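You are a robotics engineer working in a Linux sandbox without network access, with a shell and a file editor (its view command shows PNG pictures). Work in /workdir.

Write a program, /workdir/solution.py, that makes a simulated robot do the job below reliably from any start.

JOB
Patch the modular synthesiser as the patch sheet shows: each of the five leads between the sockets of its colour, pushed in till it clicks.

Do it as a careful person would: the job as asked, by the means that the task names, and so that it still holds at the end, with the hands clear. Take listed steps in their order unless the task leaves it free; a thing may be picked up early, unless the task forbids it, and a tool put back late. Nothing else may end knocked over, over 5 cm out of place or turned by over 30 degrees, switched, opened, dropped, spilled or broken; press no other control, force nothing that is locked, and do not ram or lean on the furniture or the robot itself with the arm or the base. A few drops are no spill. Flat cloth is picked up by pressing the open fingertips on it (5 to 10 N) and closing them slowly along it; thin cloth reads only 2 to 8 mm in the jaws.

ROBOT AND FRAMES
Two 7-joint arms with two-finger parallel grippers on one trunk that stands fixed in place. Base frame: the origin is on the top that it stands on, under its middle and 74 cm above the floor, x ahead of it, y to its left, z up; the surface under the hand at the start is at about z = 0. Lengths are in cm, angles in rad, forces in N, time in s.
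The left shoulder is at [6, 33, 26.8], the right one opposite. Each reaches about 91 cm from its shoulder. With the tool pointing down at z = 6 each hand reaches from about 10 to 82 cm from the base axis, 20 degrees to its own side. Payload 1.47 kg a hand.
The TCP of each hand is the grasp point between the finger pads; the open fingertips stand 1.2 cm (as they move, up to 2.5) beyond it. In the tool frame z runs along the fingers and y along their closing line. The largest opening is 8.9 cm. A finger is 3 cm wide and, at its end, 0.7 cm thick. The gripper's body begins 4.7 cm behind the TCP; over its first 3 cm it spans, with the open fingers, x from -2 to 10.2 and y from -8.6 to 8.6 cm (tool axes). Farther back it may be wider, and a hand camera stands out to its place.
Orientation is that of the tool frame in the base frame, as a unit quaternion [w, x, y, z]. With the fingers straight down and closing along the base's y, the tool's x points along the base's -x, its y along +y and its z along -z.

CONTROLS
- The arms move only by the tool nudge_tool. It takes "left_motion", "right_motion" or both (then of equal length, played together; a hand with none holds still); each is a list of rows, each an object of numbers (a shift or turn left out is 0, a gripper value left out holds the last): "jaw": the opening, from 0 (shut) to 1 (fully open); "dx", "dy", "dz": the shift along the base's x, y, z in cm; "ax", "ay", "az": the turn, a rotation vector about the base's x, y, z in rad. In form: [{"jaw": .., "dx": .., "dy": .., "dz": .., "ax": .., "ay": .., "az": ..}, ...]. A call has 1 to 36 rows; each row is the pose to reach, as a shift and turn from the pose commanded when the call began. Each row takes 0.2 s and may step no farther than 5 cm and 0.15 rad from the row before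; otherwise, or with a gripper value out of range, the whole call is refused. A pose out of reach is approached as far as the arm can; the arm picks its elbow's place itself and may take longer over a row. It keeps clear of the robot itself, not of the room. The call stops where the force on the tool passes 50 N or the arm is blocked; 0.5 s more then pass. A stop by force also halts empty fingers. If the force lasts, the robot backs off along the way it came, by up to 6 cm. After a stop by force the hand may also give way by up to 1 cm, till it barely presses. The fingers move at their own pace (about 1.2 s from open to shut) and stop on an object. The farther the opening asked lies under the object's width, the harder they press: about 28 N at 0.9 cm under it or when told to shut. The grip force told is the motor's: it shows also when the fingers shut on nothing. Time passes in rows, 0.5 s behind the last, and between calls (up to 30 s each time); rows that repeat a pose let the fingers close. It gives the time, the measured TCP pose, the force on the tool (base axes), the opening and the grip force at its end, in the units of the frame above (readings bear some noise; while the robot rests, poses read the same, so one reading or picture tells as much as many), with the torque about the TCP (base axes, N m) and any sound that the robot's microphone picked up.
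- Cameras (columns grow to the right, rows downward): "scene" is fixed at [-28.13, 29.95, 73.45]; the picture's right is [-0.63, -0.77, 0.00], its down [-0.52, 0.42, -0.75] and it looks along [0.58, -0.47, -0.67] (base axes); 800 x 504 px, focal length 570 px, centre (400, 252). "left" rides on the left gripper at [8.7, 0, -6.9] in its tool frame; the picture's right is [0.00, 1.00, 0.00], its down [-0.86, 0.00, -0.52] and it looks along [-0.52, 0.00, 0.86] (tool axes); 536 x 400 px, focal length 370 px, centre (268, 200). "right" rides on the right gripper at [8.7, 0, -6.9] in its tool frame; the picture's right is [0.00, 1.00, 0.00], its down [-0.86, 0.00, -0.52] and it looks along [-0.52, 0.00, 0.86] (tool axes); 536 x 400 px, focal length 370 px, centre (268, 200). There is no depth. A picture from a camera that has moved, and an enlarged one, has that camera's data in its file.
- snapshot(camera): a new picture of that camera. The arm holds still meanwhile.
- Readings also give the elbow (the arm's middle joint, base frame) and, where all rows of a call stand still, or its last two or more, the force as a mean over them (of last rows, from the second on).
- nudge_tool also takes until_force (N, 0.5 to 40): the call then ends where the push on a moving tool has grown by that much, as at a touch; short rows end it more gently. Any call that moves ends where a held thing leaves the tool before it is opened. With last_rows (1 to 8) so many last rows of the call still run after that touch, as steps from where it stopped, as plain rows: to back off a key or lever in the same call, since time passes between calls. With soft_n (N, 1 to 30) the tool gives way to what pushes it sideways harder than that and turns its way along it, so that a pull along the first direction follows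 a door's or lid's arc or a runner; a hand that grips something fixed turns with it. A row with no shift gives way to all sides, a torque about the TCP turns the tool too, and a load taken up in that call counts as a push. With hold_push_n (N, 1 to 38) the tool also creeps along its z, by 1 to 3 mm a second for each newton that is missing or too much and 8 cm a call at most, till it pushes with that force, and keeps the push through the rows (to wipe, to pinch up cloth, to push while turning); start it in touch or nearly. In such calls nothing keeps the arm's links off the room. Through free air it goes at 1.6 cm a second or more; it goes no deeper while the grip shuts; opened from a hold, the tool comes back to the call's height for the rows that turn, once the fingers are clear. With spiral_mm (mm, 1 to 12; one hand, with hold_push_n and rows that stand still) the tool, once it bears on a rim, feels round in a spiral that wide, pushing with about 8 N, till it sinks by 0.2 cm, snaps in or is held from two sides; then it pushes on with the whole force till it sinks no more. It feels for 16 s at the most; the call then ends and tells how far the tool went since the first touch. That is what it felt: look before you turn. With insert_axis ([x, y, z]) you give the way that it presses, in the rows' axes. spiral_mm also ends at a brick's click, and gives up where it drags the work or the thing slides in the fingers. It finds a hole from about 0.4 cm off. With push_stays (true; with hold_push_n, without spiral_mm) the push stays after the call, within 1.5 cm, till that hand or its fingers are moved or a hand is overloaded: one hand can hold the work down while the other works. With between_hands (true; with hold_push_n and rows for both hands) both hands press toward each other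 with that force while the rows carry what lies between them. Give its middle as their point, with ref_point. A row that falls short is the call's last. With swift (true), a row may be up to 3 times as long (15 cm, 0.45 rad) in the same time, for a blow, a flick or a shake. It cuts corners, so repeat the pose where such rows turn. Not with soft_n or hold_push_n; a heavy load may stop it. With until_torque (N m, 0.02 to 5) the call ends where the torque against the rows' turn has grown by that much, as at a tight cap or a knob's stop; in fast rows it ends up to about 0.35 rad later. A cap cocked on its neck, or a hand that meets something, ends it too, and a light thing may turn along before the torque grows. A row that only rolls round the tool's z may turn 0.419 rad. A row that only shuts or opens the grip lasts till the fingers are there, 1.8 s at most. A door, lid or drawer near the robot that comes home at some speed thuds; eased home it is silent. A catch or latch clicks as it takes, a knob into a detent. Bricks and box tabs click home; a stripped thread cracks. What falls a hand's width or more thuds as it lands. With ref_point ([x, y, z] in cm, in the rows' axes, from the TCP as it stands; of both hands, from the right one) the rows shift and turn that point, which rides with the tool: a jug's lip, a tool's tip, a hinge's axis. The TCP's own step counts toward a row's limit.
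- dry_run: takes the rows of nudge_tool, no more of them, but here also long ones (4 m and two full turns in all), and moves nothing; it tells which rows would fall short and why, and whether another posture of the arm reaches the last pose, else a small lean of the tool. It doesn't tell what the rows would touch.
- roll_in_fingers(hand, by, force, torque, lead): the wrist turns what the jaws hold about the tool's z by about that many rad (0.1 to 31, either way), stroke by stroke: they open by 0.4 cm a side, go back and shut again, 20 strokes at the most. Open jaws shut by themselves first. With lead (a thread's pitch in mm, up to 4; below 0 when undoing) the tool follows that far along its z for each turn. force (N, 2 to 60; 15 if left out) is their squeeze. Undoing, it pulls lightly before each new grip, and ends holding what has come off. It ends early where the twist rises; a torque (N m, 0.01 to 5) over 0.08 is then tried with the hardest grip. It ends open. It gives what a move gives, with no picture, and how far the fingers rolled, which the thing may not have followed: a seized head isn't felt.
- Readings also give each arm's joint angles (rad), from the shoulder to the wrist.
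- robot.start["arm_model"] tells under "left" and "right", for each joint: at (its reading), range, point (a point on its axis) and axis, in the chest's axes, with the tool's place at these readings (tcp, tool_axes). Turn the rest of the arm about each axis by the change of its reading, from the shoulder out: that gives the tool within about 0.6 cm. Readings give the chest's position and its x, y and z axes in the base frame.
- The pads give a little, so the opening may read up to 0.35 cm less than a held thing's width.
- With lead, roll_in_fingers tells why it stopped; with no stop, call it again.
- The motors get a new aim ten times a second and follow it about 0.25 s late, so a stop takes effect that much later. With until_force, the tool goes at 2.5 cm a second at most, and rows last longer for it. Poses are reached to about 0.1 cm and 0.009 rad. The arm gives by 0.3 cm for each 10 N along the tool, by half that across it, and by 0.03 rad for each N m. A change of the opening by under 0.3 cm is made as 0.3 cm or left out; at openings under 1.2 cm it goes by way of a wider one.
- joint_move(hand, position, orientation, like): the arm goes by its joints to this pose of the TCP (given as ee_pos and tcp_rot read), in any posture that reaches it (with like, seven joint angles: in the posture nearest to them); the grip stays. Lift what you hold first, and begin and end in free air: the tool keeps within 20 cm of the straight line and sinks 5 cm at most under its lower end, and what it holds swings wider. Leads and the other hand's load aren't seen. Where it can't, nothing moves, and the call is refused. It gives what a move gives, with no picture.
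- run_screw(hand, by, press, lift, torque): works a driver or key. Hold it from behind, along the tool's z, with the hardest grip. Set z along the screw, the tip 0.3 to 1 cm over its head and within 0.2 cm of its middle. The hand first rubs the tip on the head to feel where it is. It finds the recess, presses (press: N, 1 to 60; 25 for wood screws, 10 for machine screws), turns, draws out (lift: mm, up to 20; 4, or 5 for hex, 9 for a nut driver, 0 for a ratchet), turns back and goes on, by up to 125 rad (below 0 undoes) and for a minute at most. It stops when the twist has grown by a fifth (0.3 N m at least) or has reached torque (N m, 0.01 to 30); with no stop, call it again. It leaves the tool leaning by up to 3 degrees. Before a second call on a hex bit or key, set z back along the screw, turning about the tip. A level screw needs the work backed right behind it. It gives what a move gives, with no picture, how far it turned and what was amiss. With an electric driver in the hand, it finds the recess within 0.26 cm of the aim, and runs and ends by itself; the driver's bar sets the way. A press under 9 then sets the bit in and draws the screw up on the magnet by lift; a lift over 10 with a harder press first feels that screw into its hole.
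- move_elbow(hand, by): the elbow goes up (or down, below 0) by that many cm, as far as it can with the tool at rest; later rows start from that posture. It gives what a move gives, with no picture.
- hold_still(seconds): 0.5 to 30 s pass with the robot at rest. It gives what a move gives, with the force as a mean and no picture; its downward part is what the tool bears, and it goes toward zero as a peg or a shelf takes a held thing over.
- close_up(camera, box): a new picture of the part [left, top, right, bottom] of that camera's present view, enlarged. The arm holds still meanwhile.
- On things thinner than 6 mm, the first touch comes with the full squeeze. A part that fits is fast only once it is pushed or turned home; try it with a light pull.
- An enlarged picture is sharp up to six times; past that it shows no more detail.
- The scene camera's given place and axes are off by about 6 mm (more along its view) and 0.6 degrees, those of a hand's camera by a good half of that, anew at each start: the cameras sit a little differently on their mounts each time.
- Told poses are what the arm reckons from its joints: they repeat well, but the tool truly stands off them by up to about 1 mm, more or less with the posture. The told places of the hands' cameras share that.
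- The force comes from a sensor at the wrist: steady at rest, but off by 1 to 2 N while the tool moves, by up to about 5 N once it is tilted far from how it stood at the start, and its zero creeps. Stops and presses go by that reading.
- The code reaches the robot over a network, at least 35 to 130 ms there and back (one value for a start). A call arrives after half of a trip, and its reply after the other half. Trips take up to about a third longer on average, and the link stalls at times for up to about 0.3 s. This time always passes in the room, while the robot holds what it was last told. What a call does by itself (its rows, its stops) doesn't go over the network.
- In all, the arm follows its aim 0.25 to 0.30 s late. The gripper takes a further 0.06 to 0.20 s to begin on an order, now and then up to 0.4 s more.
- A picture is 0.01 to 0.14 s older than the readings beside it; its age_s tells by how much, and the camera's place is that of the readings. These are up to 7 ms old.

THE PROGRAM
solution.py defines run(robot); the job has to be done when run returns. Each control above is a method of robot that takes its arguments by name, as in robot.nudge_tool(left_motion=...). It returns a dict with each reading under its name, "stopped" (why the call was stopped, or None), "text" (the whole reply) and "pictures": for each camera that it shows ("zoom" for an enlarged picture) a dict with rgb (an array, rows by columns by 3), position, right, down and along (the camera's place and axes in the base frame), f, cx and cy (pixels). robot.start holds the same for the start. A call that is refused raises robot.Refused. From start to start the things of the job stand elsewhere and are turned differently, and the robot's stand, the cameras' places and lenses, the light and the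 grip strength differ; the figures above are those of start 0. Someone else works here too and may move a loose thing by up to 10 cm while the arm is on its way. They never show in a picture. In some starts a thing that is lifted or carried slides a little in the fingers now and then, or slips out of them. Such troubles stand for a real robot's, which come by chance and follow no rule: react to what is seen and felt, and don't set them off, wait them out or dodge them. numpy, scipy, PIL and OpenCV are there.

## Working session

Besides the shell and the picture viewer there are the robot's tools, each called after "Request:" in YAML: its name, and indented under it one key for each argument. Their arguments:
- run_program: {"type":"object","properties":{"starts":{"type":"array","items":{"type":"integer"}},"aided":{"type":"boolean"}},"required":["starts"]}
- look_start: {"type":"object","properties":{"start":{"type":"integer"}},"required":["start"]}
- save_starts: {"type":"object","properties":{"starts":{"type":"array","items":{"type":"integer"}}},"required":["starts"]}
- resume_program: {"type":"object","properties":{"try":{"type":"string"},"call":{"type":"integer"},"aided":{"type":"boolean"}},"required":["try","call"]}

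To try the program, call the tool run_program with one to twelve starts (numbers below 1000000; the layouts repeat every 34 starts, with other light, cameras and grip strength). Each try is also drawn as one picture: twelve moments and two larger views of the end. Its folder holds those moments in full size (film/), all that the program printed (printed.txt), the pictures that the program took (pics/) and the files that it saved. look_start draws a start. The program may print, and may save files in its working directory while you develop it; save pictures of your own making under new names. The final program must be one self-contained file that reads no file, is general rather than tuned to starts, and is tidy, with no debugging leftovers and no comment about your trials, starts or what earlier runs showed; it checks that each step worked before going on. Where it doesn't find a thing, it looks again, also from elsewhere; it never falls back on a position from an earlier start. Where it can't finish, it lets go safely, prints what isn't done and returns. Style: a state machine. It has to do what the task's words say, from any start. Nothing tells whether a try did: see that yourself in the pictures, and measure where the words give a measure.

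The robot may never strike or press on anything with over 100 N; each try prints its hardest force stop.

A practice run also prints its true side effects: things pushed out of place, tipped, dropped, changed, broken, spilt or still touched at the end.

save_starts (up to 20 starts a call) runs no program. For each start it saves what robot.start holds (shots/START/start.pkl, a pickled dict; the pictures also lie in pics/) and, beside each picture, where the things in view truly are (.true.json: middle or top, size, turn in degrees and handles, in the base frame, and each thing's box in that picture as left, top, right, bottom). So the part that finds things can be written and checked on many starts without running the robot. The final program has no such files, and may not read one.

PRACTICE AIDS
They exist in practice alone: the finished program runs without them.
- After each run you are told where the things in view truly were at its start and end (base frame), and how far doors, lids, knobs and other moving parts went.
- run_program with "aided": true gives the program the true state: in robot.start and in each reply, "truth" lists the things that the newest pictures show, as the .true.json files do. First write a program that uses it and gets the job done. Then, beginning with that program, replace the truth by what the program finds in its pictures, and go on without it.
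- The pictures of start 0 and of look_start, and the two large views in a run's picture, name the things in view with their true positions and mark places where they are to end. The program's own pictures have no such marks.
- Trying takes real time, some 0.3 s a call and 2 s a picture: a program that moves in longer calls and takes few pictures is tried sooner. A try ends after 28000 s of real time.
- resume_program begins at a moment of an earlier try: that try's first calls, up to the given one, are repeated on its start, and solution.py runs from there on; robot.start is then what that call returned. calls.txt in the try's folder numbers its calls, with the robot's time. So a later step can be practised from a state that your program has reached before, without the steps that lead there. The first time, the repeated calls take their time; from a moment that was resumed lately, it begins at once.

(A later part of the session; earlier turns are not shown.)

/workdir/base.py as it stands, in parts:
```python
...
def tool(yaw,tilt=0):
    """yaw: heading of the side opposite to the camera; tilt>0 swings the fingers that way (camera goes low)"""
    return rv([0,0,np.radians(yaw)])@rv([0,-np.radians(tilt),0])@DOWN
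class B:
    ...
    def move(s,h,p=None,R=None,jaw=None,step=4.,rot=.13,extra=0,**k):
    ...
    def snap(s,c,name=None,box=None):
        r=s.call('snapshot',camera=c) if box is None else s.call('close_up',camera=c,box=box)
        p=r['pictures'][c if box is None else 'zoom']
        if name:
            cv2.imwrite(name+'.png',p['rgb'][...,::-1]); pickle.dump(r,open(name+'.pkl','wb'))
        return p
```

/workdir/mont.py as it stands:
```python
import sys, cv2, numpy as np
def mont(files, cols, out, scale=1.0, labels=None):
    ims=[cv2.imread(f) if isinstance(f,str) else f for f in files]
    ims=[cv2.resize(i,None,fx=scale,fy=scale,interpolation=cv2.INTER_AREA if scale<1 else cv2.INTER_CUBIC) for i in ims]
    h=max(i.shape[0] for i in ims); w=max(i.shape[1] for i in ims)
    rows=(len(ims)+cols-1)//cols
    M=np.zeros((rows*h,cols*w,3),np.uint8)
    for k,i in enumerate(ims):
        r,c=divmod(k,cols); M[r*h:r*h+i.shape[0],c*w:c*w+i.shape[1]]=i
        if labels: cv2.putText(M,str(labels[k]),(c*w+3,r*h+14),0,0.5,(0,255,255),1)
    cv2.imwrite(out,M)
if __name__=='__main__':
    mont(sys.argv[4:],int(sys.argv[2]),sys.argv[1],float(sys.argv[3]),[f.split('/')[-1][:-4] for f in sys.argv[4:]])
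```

View /workdir/tmp/m.png

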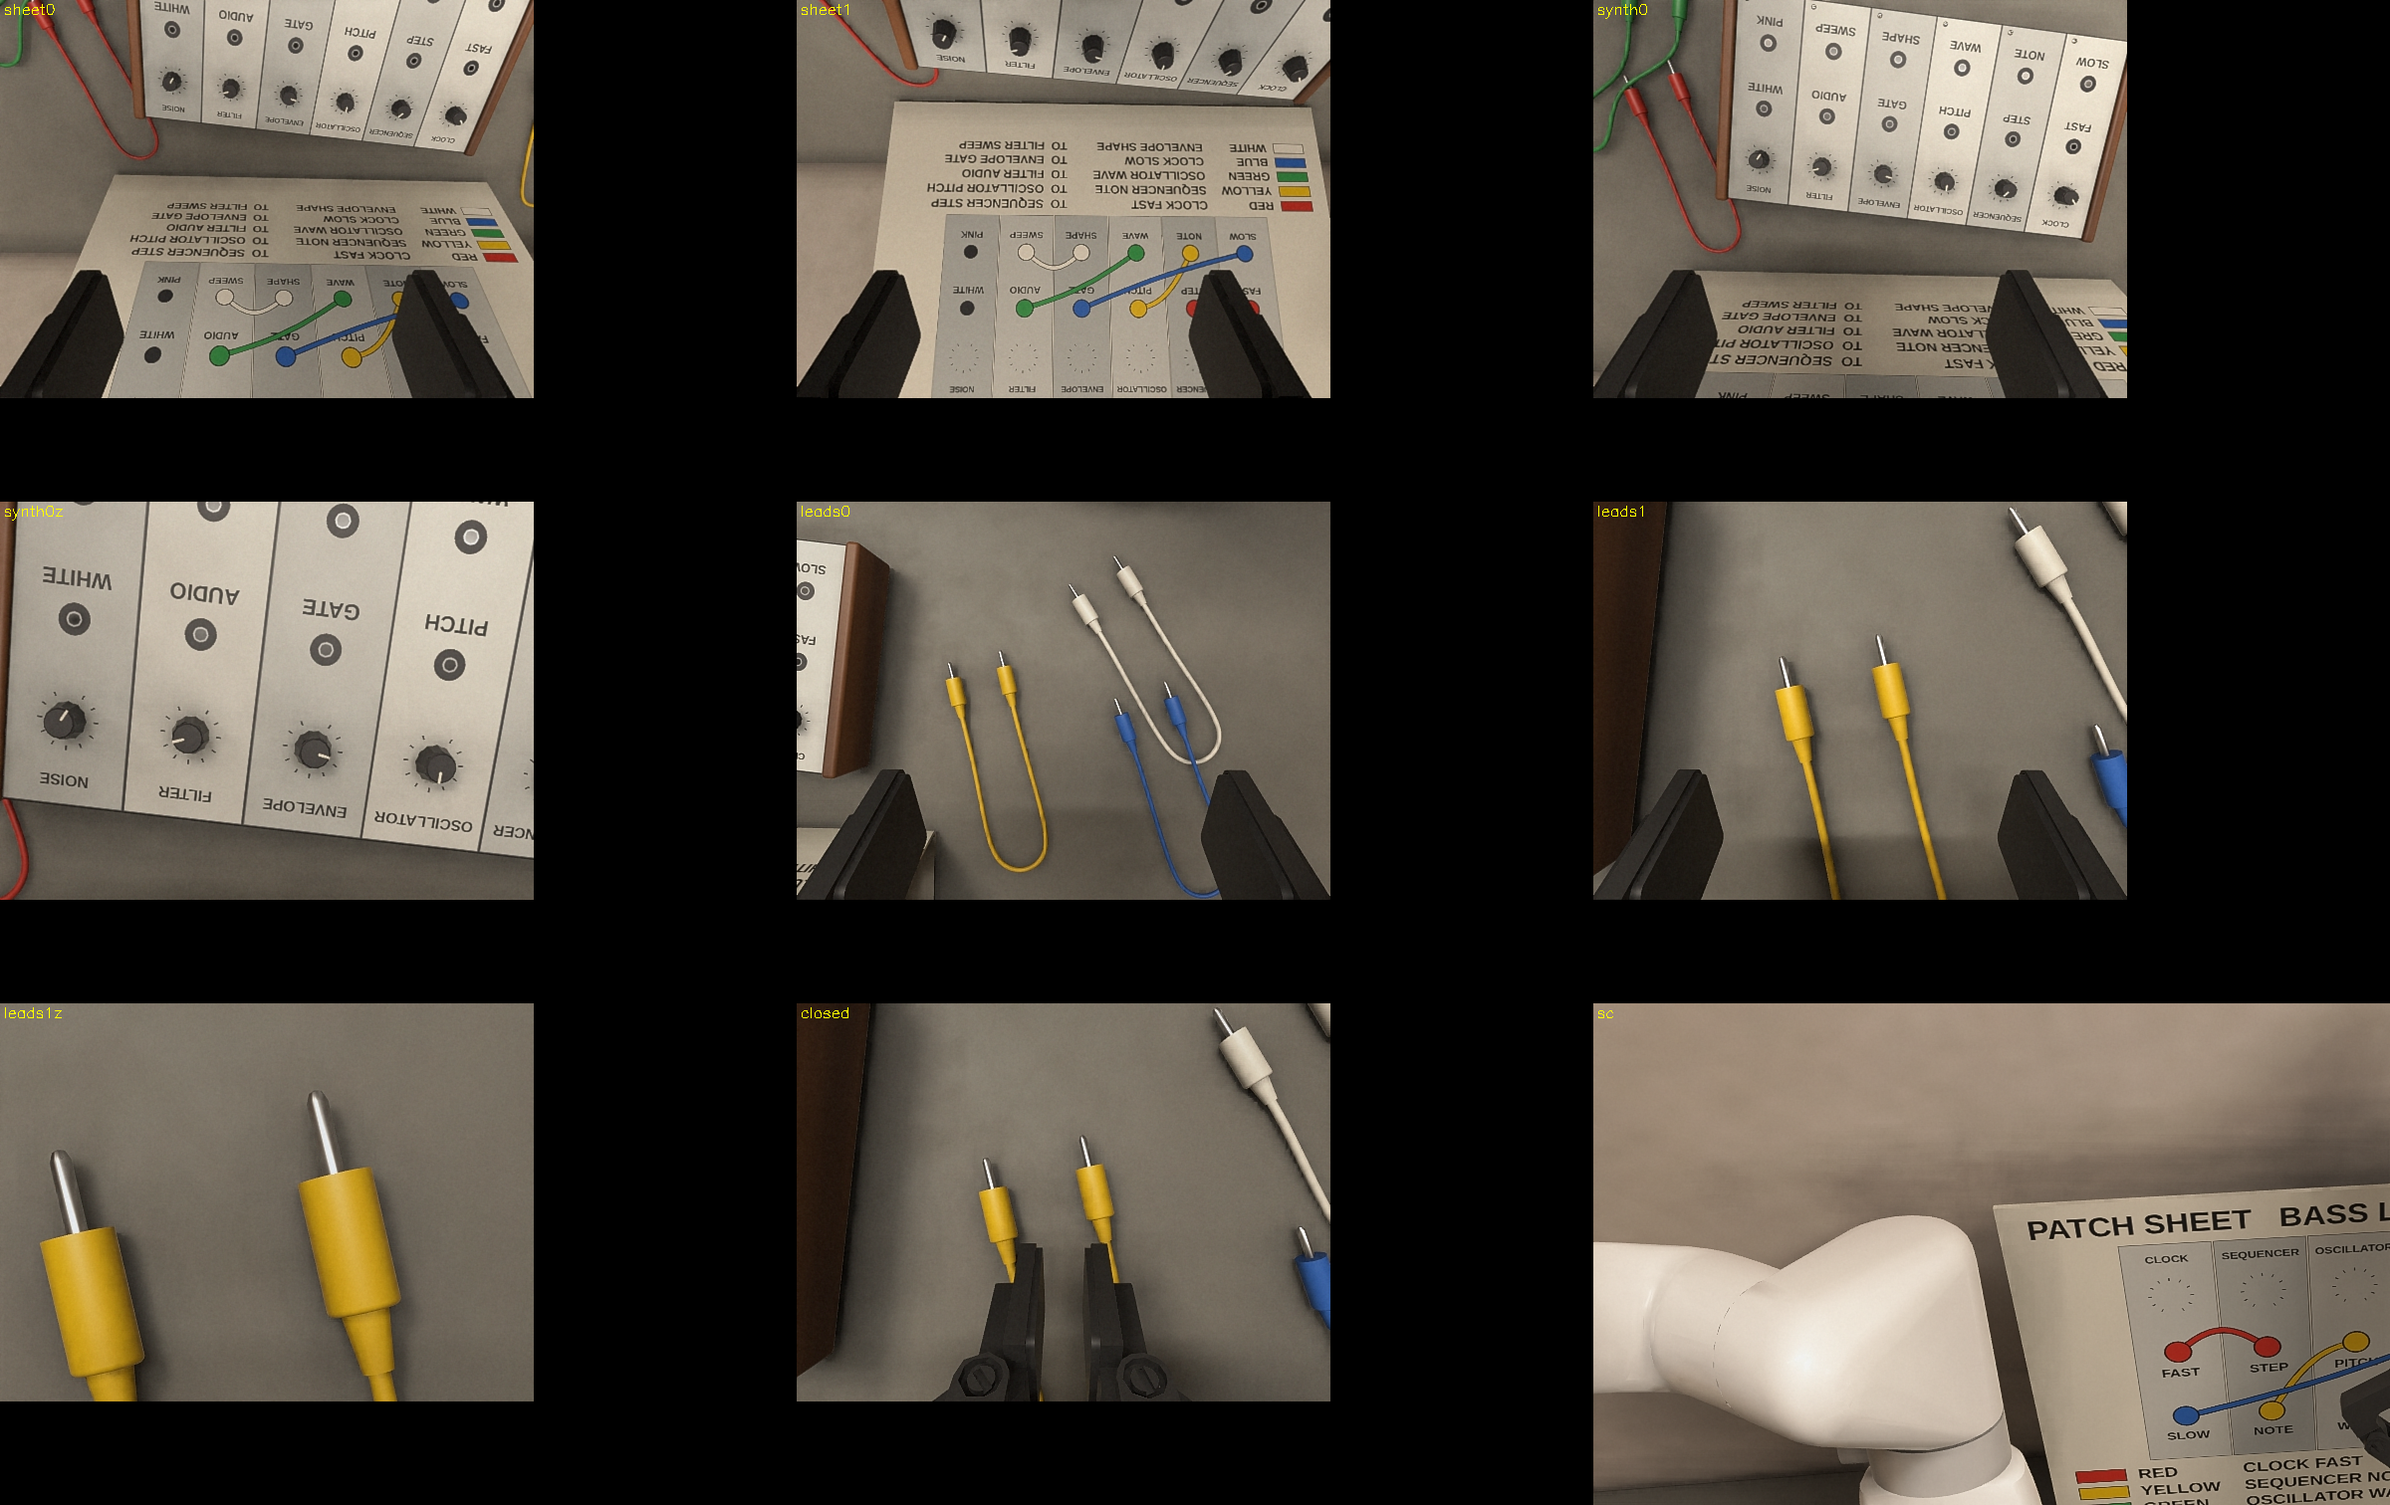

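```bash
cd /workdir; cat > t1.py <<'E'
import pickle,numpy as np,cv2
np.set_printoptions(precision=2,suppress=True)
def load(f):
    d=pickle.load(open(f,'rb')); p=list(d['pictures'].values())[0]; return d,p
def ray(p,u,v): return p['along']+np.multiply.outer((np.asarray(u)-p['cx'])/p['f'],p['right'])+np.multiply.outer((np.asarray(v)-p['cy'])/p['f'],p['down'])
def onz(p,u,v,z):
    r=ray(p,u,v); return p['position']+r*((z-p['position'][2])/r[...,2])[...,None]
def proj(p,X):
    d=np.asarray(X)-p['position']; z=d@p['along']; return np.stack([p['cx']+p['f']*(d@p['right'])/z,p['cy']+p['f']*(d@p['down'])/z],-1)
def ortho(p,x0,x1,y0,y1,z,S):
    xs=x1-np.arange(int((x1-x0)*S))/S; ys=y1-np.arange(int((y1-y0)*S))/S
    X=np.stack(np.broadcast_arrays(xs[:,None],ys[None],z),-1); uv=proj(p,X).astype(np.float32)-.5
    return cv2.remap(p['rgb'],uv[...,0],uv[...,1],cv2.INTER_CUBIC)
if __name__=='__main__':
    d,p=load('runs/004_start5/synth0.pkl')
    for t in d['truth']:
        if 'knob' in t['name'] or 'synth' in t['name']: print(t)
    for uv in [(175.5,43.5),(241,51.5),(306,60),(370.5,68),(434,76),(497,84),(171,109),(234.5,117),(297,124.5),(359.5,132),(421,140),(482,147),(135,199),(490,239)]:
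        print(uv,onz(p,uv[0]+.5,uv[1]+.5,4.8))
    cv2.imwrite('tmp/m.png',ortho(p,12,38,-24,14,4.8,30)[...,::-1])
    d,p=load('runs/004_start5/leads1z.pkl')
    for t in d['truth']:
        if 'yellow' in t['name']: print(t)
    for uv in [(317,88),(337,172),(300,181),(374,165),(329,315),(403,300),(380,372),(364,377),(395,370)]:
        print(uv,onz(p,uv[0]+.5,uv[1]+.5,.63))
E
python3 t1.py
```

```text
{'name': 'envelope knob', 'centre': [28.0, -5.7, 5.5], 'handles': [[28.0, -5.7, 5.7]], 'moves': 'turns', 'axis': [0.0, 0.0, -1.0], 'pivot': [28.0, -5.7, 4.8], 'now': 70.0, 'shut_open': [0.0, 300.0]}
(175.5, 43.5) [ 18.24 -15.01   4.8 ]
(241, 51.5) [ 18.8  -10.07   4.8 ]
(306, 60) [19.41 -5.13  4.8 ]
(370.5, 68) [19.98 -0.19  4.8 ]
(434, 76) [20.56  4.71  4.8 ]
(497, 84) [21.14  9.61  4.8 ]
(171, 109) [ 23.05 -15.59   4.8 ]
(234.5, 117) [ 23.65 -10.64   4.8 ]
(297, 124.5) [24.22 -5.73  4.8 ]
(359.5, 132) [24.79 -0.79  4.8 ]
(421, 140) [25.41  4.11  4.8 ]
(482, 147) [25.95  9.01  4.8 ]
(135, 199) [ 30.22 -18.9    4.8 ]
(490, 239) [33.57 10.55  4.8 ]
{'name': 'yellow mini lead', 'centre': [36.2, 23.4, 0.3], 'corners': [[28.8, 23.9, 0.6], [29.8, 19.8, 0.6], [42.2, 23.3, 0.2], [41.6, 26.2, 0.2]], 'top_z': 0.6}
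{'name': 'yellow mini plug', 'centre': [26.7, 23.4, 0.6], 'size': [1.3, 1.3, 4.6], 'yaw': -77.0, 'tilt': 90, 'foot_top_z': [-0.2, 1.4]}
{'name': 'yellow mini plug', 'centre': [27.6, 19.3, 0.6], 'size': [1.3, 1.3, 4.6], 'yaw': -77.0, 'tilt': 90, 'foot_top_z': [-0.2, 1.4]}
(317, 88) [24.4  22.86  0.63]
(337, 172) [25.74 23.18  0.63]
(300, 181) [25.88 22.59  0.63]
(374, 165) [25.63 23.77  0.63]
(329, 315) [28.02 23.05  0.63]
(403, 300) [27.79 24.23  0.63]
(380, 372) [28.94 23.87  0.63]
(364, 377) [29.02 23.61  0.63]
(395, 370) [28.91 24.11  0.63]
```

View /workdir/tmp/m.png

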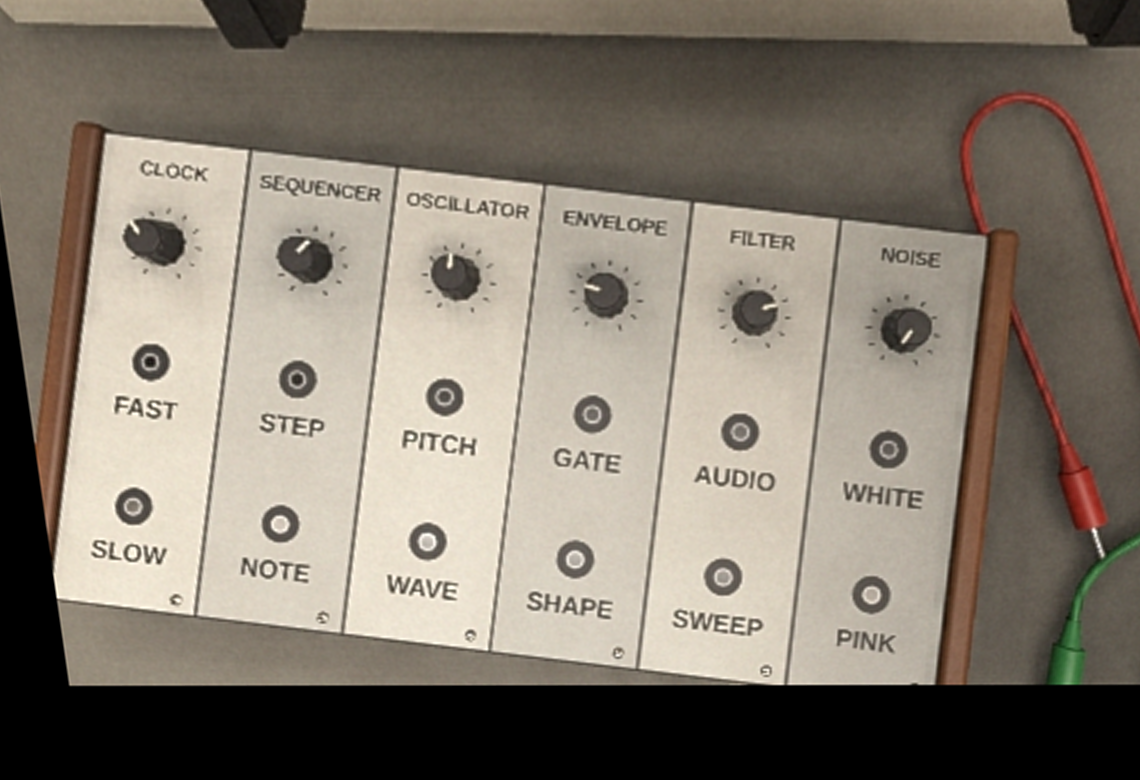

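```bash
cd /workdir; cat > e2.py <<'E'
def tr(r,name):
    for t in r.get('truth',[]):
        if name in t['name']: print('   ',r.get('time'),{k:v for k,v in t.items() if k in('name','centre','yaw','tilt','corners')})
def run(robot):
    b=B(robot); t=time.time()
    b.move('left',[27,23.4,10],tool(13,0),jaw=.3)
    b.move('left',[20,22,4]);
    r=b.move('left',[20,22,1.5],until_force=3,step=.3)
    b.move('left',[20,22,5],jaw=.15,extra=3);
    r=b.move('left',[20,22,1.5],until_force=3,step=.3)
    b.move('left',[20,22,5],jaw=.32,extra=3);
    b.move('left',[27.1,23.5,5])
    b.move('left',[27.1,23.5,2.65]); b.snap('left','a0')
    b.move('left',jaw=0,extra=4); b.snap('left','a1')
    b.move('left',[27.1,23.5,12]); b.snap('scene','a2')
    b.move('left',[27.1,20,42]); 
    b.move('right',[27,-10,25],tool(90,50))
    for i in range(5):
        b.snap('right','b%d'%i); tr(b.last,'yellow')
        r=robot.hold_still(seconds=.5); tr(r,'yellow')
    b.snap('scene','a3')
    b.move('left',[27.1,15,42]);
    for i in range(5):
        r=robot.snapshot(camera='right'); tr(r,'yellow mini plug')
        r=robot.hold_still(seconds=.5)
    print(time.time()-t)
E
cat base.py e2.py > solution.py
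```

```text
(no output)
```

Request:
run_program:
  starts: [5]
  aided: true

```text
start 5: the program ran to its end; ended at 34 s after 37 calls; force stops 0; side effects: mini yellow a is still touched; picture: runs/005_start5/film.png
truly, at the start (base frame, cm): red mini lead middle [30.1, -22.8, 0.3]; red mini plug middle [20.7, -23.7, 0.6], turned -72.0 degrees; red mini plug middle [22.0, -27.7, 0.6], turned -72.0 degrees; yellow mini lead middle [36.2, 23.4, 0.3]; yellow mini plug middle [26.7, 23.4, 0.6], turned -77.0 degrees; yellow mini plug middle [27.6, 19.3, 0.6], turned -77.0 degrees; green mini lead middle [21.2, -29.3, 0.5]; green mini plug middle [13.9, -22.9, 0.6], turned -100.0 degrees; green mini plug middle [13.2, -27.1, 0.6], turned -100.0 degrees; blue mini lead middle [38.5, 38.0, 0.3]; blue mini plug middle [29.1, 36.9, 0.6], turned -70.0 degrees; blue mini plug middle [30.4, 32.9, 0.6], turned -70.0 degrees; white mini lead middle [27.8, 36.3, 0.3]; white mini plug middle [18.8, 33.2, 0.6], turned -58.0 degrees; white mini plug middle [21.1, 29.6, 0.6], turned -58.0 degrees; patch sheet middle [44.0, -3.7, 14.7], turned -91.0 degrees
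truly, at the end (base frame, cm): red mini lead middle [30.1, -22.8, 0.3]; red mini plug middle [20.7, -23.7, 0.6], turned -72.0 degrees; red mini plug middle [22.0, -27.7, 0.6], turned -72.0 degrees; yellow mini lead middle [34.3, 17.5, 28.8]; yellow mini plug middle [26.7, 15.0, 40.0], turned -77.0 degrees; yellow mini plug middle [35.4, 16.4, 12.6], turned 105.0 degrees; green mini lead middle [21.2, -29.3, 0.5]; green mini plug middle [13.9, -22.9, 0.6], turned -100.0 degrees; green mini plug middle [13.2, -27.1, 0.6], turned -100.0 degrees; blue mini lead middle [38.5, 38.0, 0.3]; blue mini plug middle [29.1, 36.9, 0.6], turned -70.0 degrees; blue mini plug middle [30.4, 32.9, 0.6], turned -70.0 degrees; white mini lead middle [27.8, 36.3, 0.3]; white mini plug middle [18.8, 33.2, 0.6], turned -58.0 degrees; white mini plug middle [21.1, 29.6, 0.6], turned -58.0 degrees; filter knob middle [27.4, -10.7, 5.5], turned to 220.0 degrees (shut 0.0, open 300.0)
truly, parts that move: clock knob turns from 0 (shut) to 300 (open) degrees: 110 at the start, 110 to 110 on the way, 110 at the end; filter knob turns from 0 (shut) to 300 (open) degrees: 220 at the start, 220 to 220 on the way, 220 at the end
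yaw': 103.0, 'tilt': 5}
    21.9 {'name': 'yellow mini lead', 'centre': [34.2, 22.3, 28.7], 'corners': [[28.9, 20.5, 40.0], [28.9, 20.5, 40.0], [35.1, 20.9, 15.9], [35.4, 24.3, 28.5]]}
    21.9 {'name': 'yellow mini plug', 'centre': [26.7, 20.0, 40.0], 'yaw': -77.0, 'tilt': 90}
    21.9 {'name': 'yellow mini plug', 'centre': [34.9, 20.7, 12.7], 'yaw': 103.0, 'tilt': 5}
    26.3 {'name': 'yellow mini lead', 'centre': [34.3, 22.3, 28.8], 'corners': [[28.9, 20.5, 40.0], [28.9, 20.5, 40.0], [35.3, 21.0, 15.9], [35.4, 24.4, 28.5]]}
    26.3 {'name': 'yellow mini plug', 'centre': [26.7, 20.0, 40.0], 'yaw': -77.0, 'tilt': 90}
    26.3 {'name': 'yellow mini plug', 'centre': [35.1, 20.8, 12.7], 'yaw': 103.0, 'tilt': 5}
    21.9 {'name': 'yellow mini lead', 'centre': [34.2, 22.3, 28.7], 'corners': [[28.9, 20.5, 40.0], [28.9, 20.5, 40.0], [35.1, 20.9, 15.9], [35.4, 24.3, 28.5]]}
    21.9 {'name': 'yellow mini plug', 'centre': [26.7, 20.0, 40.0], 'yaw': -77.0, 'tilt': 90}
    21.9 {'name': 'yellow mini plug', 'centre': [34.9, 20.7, 12.7], 'yaw': 103.0, 'tilt': 5}
    27.4 {'name': 'yellow mini lead', 'centre': [34.3, 22.3, 28.8], 'corners': [[28.9, 20.5, 40.0], [28.9, 20.5, 40.0], [35.3, 21.0, 15.9], [35.4, 24.4, 28.5]]}
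    27.4 {'name': 'yellow mini plug', 'centre': [26.7, 20.0, 40.0], 'yaw': -77.0, 'tilt': 90}
    27.4 {'name': 'yellow mini plug', 'centre': [35.1, 20.8, 12.7], 'yaw': 103.0, 'tilt': 5}
move left [27.1 15.  42. ] got [27.1  15.05 42.05] q [ 1.84 -0.85 -0.56  1.99 -0.44  1.89 -1.61] F [0.2, 0.3, -0.2] w 1.15 None []
    None {'name': 'yellow mini plug', 'centre': [26.7, 15.0, 40.0], 'yaw': -77.0, 'tilt': 90}
    None {'name': 'yellow mini plug', 'centre': [35.2, 19.3, 12.7], 'yaw': 110.0, 'tilt': 5}
    None {'name': 'yellow mini plug', 'centre': [26.7, 15.0, 40.0], 'yaw': -77.0, 'tilt': 90}
    None {'name': 'yellow mini plug', 'centre': [35.4, 17.4, 12.6], 'yaw': 107.0, 'tilt': 2}
    None {'name': 'yellow mini plug', 'centre': [26.7, 15.0, 40.0], 'yaw': -77.0, 'tilt': 90}
    None {'name': 'yellow mini plug', 'centre': [35.4, 16.7, 12.6], 'yaw': 105.0, 'tilt': 3}
    None {'name': 'yellow mini plug', 'centre': [26.7, 15.0, 40.0], 'yaw': -77.0, 'tilt': 90}
    None {'name': 'yellow mini plug', 'centre': [35.4, 16.4, 12.6], 'yaw': 105.0, 'tilt': 3}
    None {'name': 'yellow mini plug', 'centre': [26.7, 15.0, 40.0], 'yaw': -77.0, 'tilt': 90}
    None {'name': 'yellow mini plug', 'centre': [35.4, 16.4, 12.6], 'yaw': 105.0, 'tilt': 3}
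53.76878905296326
```

```bash
cd /workdir/runs/005_start5; grep -v '^left_\|^right_\|^chest\|mini lead' printed.txt | cut -c1-200| head -70;  python3 ../../mont.py ../../tmp/m.png 3 0.8 a0.png a1.png a2.png b0.png b4.png a3.png
```

```text
move left [27.  23.4 10. ] got [26.96 23.38  9.95] q [ 1.16 -0.93 -0.87  2.97 -0.78  1.05 -1.91] F [-0.3, -0.1, -0.4] w 2.69 None []
move left [20. 22.  4.] got [19.95 21.95  4.06] q [ 1.41 -1.36 -1.32  3.16 -1.33  1.36 -1.49] F [0.0, 0.0, 0.0] w 2.69 None []
move left [20.  22.   1.5] got [20.   21.97  2.54] q [ 1.42 -1.3  -1.42  3.16 -1.43  1.3  -1.48] F [-0.2, 0.3, 0.8] w 2.69 stopped in row 7 (left hand): the force on the tool changed by as much as was
time: 5.8
left joints allow a turn about the tool's z of: [1.571, -0.524]
stopped in row 7 (left hand): the force on the tool changed by as much as was asked; the commanded pose now lies on the row's line, as far along as the tool got
move left [20. 22.  5.] got [19.98 21.97  4.98] q [ 1.4  -1.38 -1.25  3.16 -1.26  1.38 -1.51] F [-0.1, 0.1, -0.3] w 1.37 None []
move left [20.  22.   1.5] got [20.01 21.98  2.57] q [ 1.42 -1.29 -1.42  3.16 -1.42  1.29 -1.48] F [0.0, -0.1, 0.5] w 1.37 stopped in row 10 (left hand): the force on the tool changed by as much as wa
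time: 9.8
left joints allow a turn about the tool's z of: [1.571, 0.0]
stopped in row 10 (left hand): the force on the tool changed by as much as was asked; the commanded pose now lies on the row's line, as far along as the tool got
move left [20. 22.  5.] got [19.98 21.97  4.99] q [ 1.4  -1.4  -1.26  3.15 -1.27  1.39 -1.5 ] F [-0.2, 0.0, -0.3] w 2.88 None []
move left [27.1 23.5  5. ] got [27.13 23.58  4.91] q [ 1.49 -1.32 -1.38  2.96 -1.34  1.36 -1.62] F [-0.4, 0.3, -0.2] w 2.88 None []
move left [27.1  23.5   2.65] got [27.06 23.58  2.58] q [ 1.51 -1.29 -1.5   2.96 -1.45  1.31 -1.59] F [-0.3, 0.0, 0.0] w 2.88 None []
move left [27.1  23.5   2.65] got [27.07 23.58  2.6 ] q [ 1.51 -1.29 -1.5   2.96 -1.45  1.31 -1.59] F [-0.1, 0.0, 0.0] w 1.15 None []
move left [27.1 23.5 12. ] got [27.02 23.53 11.97] q [ 1.49 -1.39 -1.06  2.89 -1.04  1.52 -1.64] F [-0.2, 0.1, -0.6] w 1.15 None []
move left [27.1 20.  42. ] got [27.08 20.07 42.06] q [ 1.79 -0.98 -0.52  2.04 -0.47  1.98 -1.64] F [-0.1, 0.2, -0.5] w 1.15 None []
move right [ 27. -10.  25.] got [28.12 -9.55 25.9 ] q [ 1.79 -2.02 -1.05  2.84 -1.2   1.35 -3.06] F [0.4, -0.3, 0.1] w 8.88 None []
time: 21.9
right hand out of reach, approached as far as the arm can: row 13 (row 13: joint 2, 7 at its end (1 is at the shoulder); short by 0.4 cm and 0.052 rad)
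right joints allow a turn about the tool's z of: [6.283, 0.0]
    21.9 {'name': 'yellow mini plug', 'centre': [26.7, 20.0, 40.0], 'yaw': -77.0, 'tilt': 90}
    21.9 {'name': 'yellow mini plug', 'centre': [34.9, 20.7, 12.7], 'yaw': 103.0, 'tilt': 5}
    23.0 {'name': 'yellow mini plug', 'centre': [26.7, 20.0, 40.0], 'yaw': -77.0, 'tilt': 90}
    23.0 {'name': 'yellow mini plug', 'centre': [35.1, 20.8, 12.7], 'yaw': 103.0, 'tilt': 5}
    21.9 {'name': 'yellow mini plug', 'centre': [26.7, 20.0, 40.0], 'yaw': -77.0, 'tilt': 90}
    21.9 {'name': 'yellow mini plug', 'centre': [34.9, 20.7, 12.7], 'yaw': 103.0, 'tilt': 5}
    24.1 {'name': 'yellow mini plug', 'centre': [26.7, 20.0, 40.0], 'yaw': -77.0, 'tilt': 90}
    24.1 {'name': 'yellow mini plug', 'centre': [35.1, 20.8, 12.7], 'yaw': 103.0, 'tilt': 5}
    21.9 {'name': 'yellow mini plug', 'centre': [26.7, 20.0, 40.0], 'yaw': -77.0, 'tilt': 90}
    21.9 {'name': 'yellow mini plug', 'centre': [34.9, 20.7, 12.7], 'yaw': 103.0, 'tilt': 5}
    25.2 {'name': 'yellow mini plug', 'centre': [26.7, 20.0, 40.0], 'yaw': -77.0, 'tilt': 90}
    25.2 {'name': 'yellow mini plug', 'centre': [35.1, 20.8, 12.7], 'yaw': 103.0, 'tilt': 5}
    21.9 {'name': 'yellow mini plug', 'centre': [26.7, 20.0, 40.0], 'yaw': -77.0, 'tilt': 90}
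    21.9 {'name': 'yellow mini plug', 'centre': [34.9, 20.7, 12.7], 'yaw': 103.0, 'tilt': 5}
    26.3 {'name': 'yellow mini plug', 'centre': [26.7, 20.0, 40.0], 'yaw': -77.0, 'tilt': 90}
    26.3 {'name': 'yellow mini plug', 'centre': [35.1, 20.8, 12.7], 'yaw': 103.0, 'tilt': 5}
    21.9 {'name': 'yellow mini plug', 'centre': [26.7, 20.0, 40.0], 'yaw': -77.0, 'tilt': 90}
    21.9 {'name': 'yellow mini plug', 'centre': [34.9, 20.7, 12.7], 'yaw': 103.0, 'tilt': 5}
    27.4 {'name': 'yellow mini plug', 'centre': [26.7, 20.0, 40.0], 'yaw': -77.0, 'tilt': 90}
    27.4 {'name': 'yellow mini plug', 'centre': [35.1, 20.8, 12.7], 'yaw': 103.0, 'tilt': 5}
move left [27.1 15.  42. ] got [27.1  15.05 42.05] q [ 1.84 -0.85 -0.56  1.99 -0.44  1.89 -1.61] F [0.2, 0.3, -0.2] w 1.15 None []
    None {'name': 'yellow mini plug', 'centre': [26.7, 15.0, 40.0], 'yaw': -77.0, 'tilt': 90}
    None {'name': 'yellow mini plug', 'centre': [35.2, 19.3, 12.7], 'yaw': 110.0, 'tilt': 5}
    None {'name': 'yellow mini plug', 'centre': [26.7, 15.0, 40.0], 'yaw': -77.0, 'tilt': 90}
    None {'name': 'yellow mini plug', 'centre': [35.4, 17.4, 12.6], 'yaw': 107.0, 'tilt': 2}
    None {'name': 'yellow mini plug', 'centre': [26.7, 15.0, 40.0], 'yaw': -77.0, 'tilt': 90}
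    None {'name': 'yellow mini plug', 'centre': [35.4, 16.7, 12.6], 'yaw': 105.0, 'tilt': 3}
    None {'name': 'yellow mini plug', 'centre': [26.7, 15.0, 40.0], 'yaw': -77.0, 'tilt': 90}
    None {'name': 'yellow mini plug', 'centre': [35.4, 16.4, 12.6], 'yaw': 105.0, 'tilt': 3}
    None {'name': 'yellow mini plug', 'centre': [26.7, 15.0, 40.0], 'yaw': -77.0, 'tilt': 90}
    None {'name': 'yellow mini plug', 'centre': [35.4, 16.4, 12.6], 'yaw': 105.0, 'tilt': 3}
53.76878905296326
```

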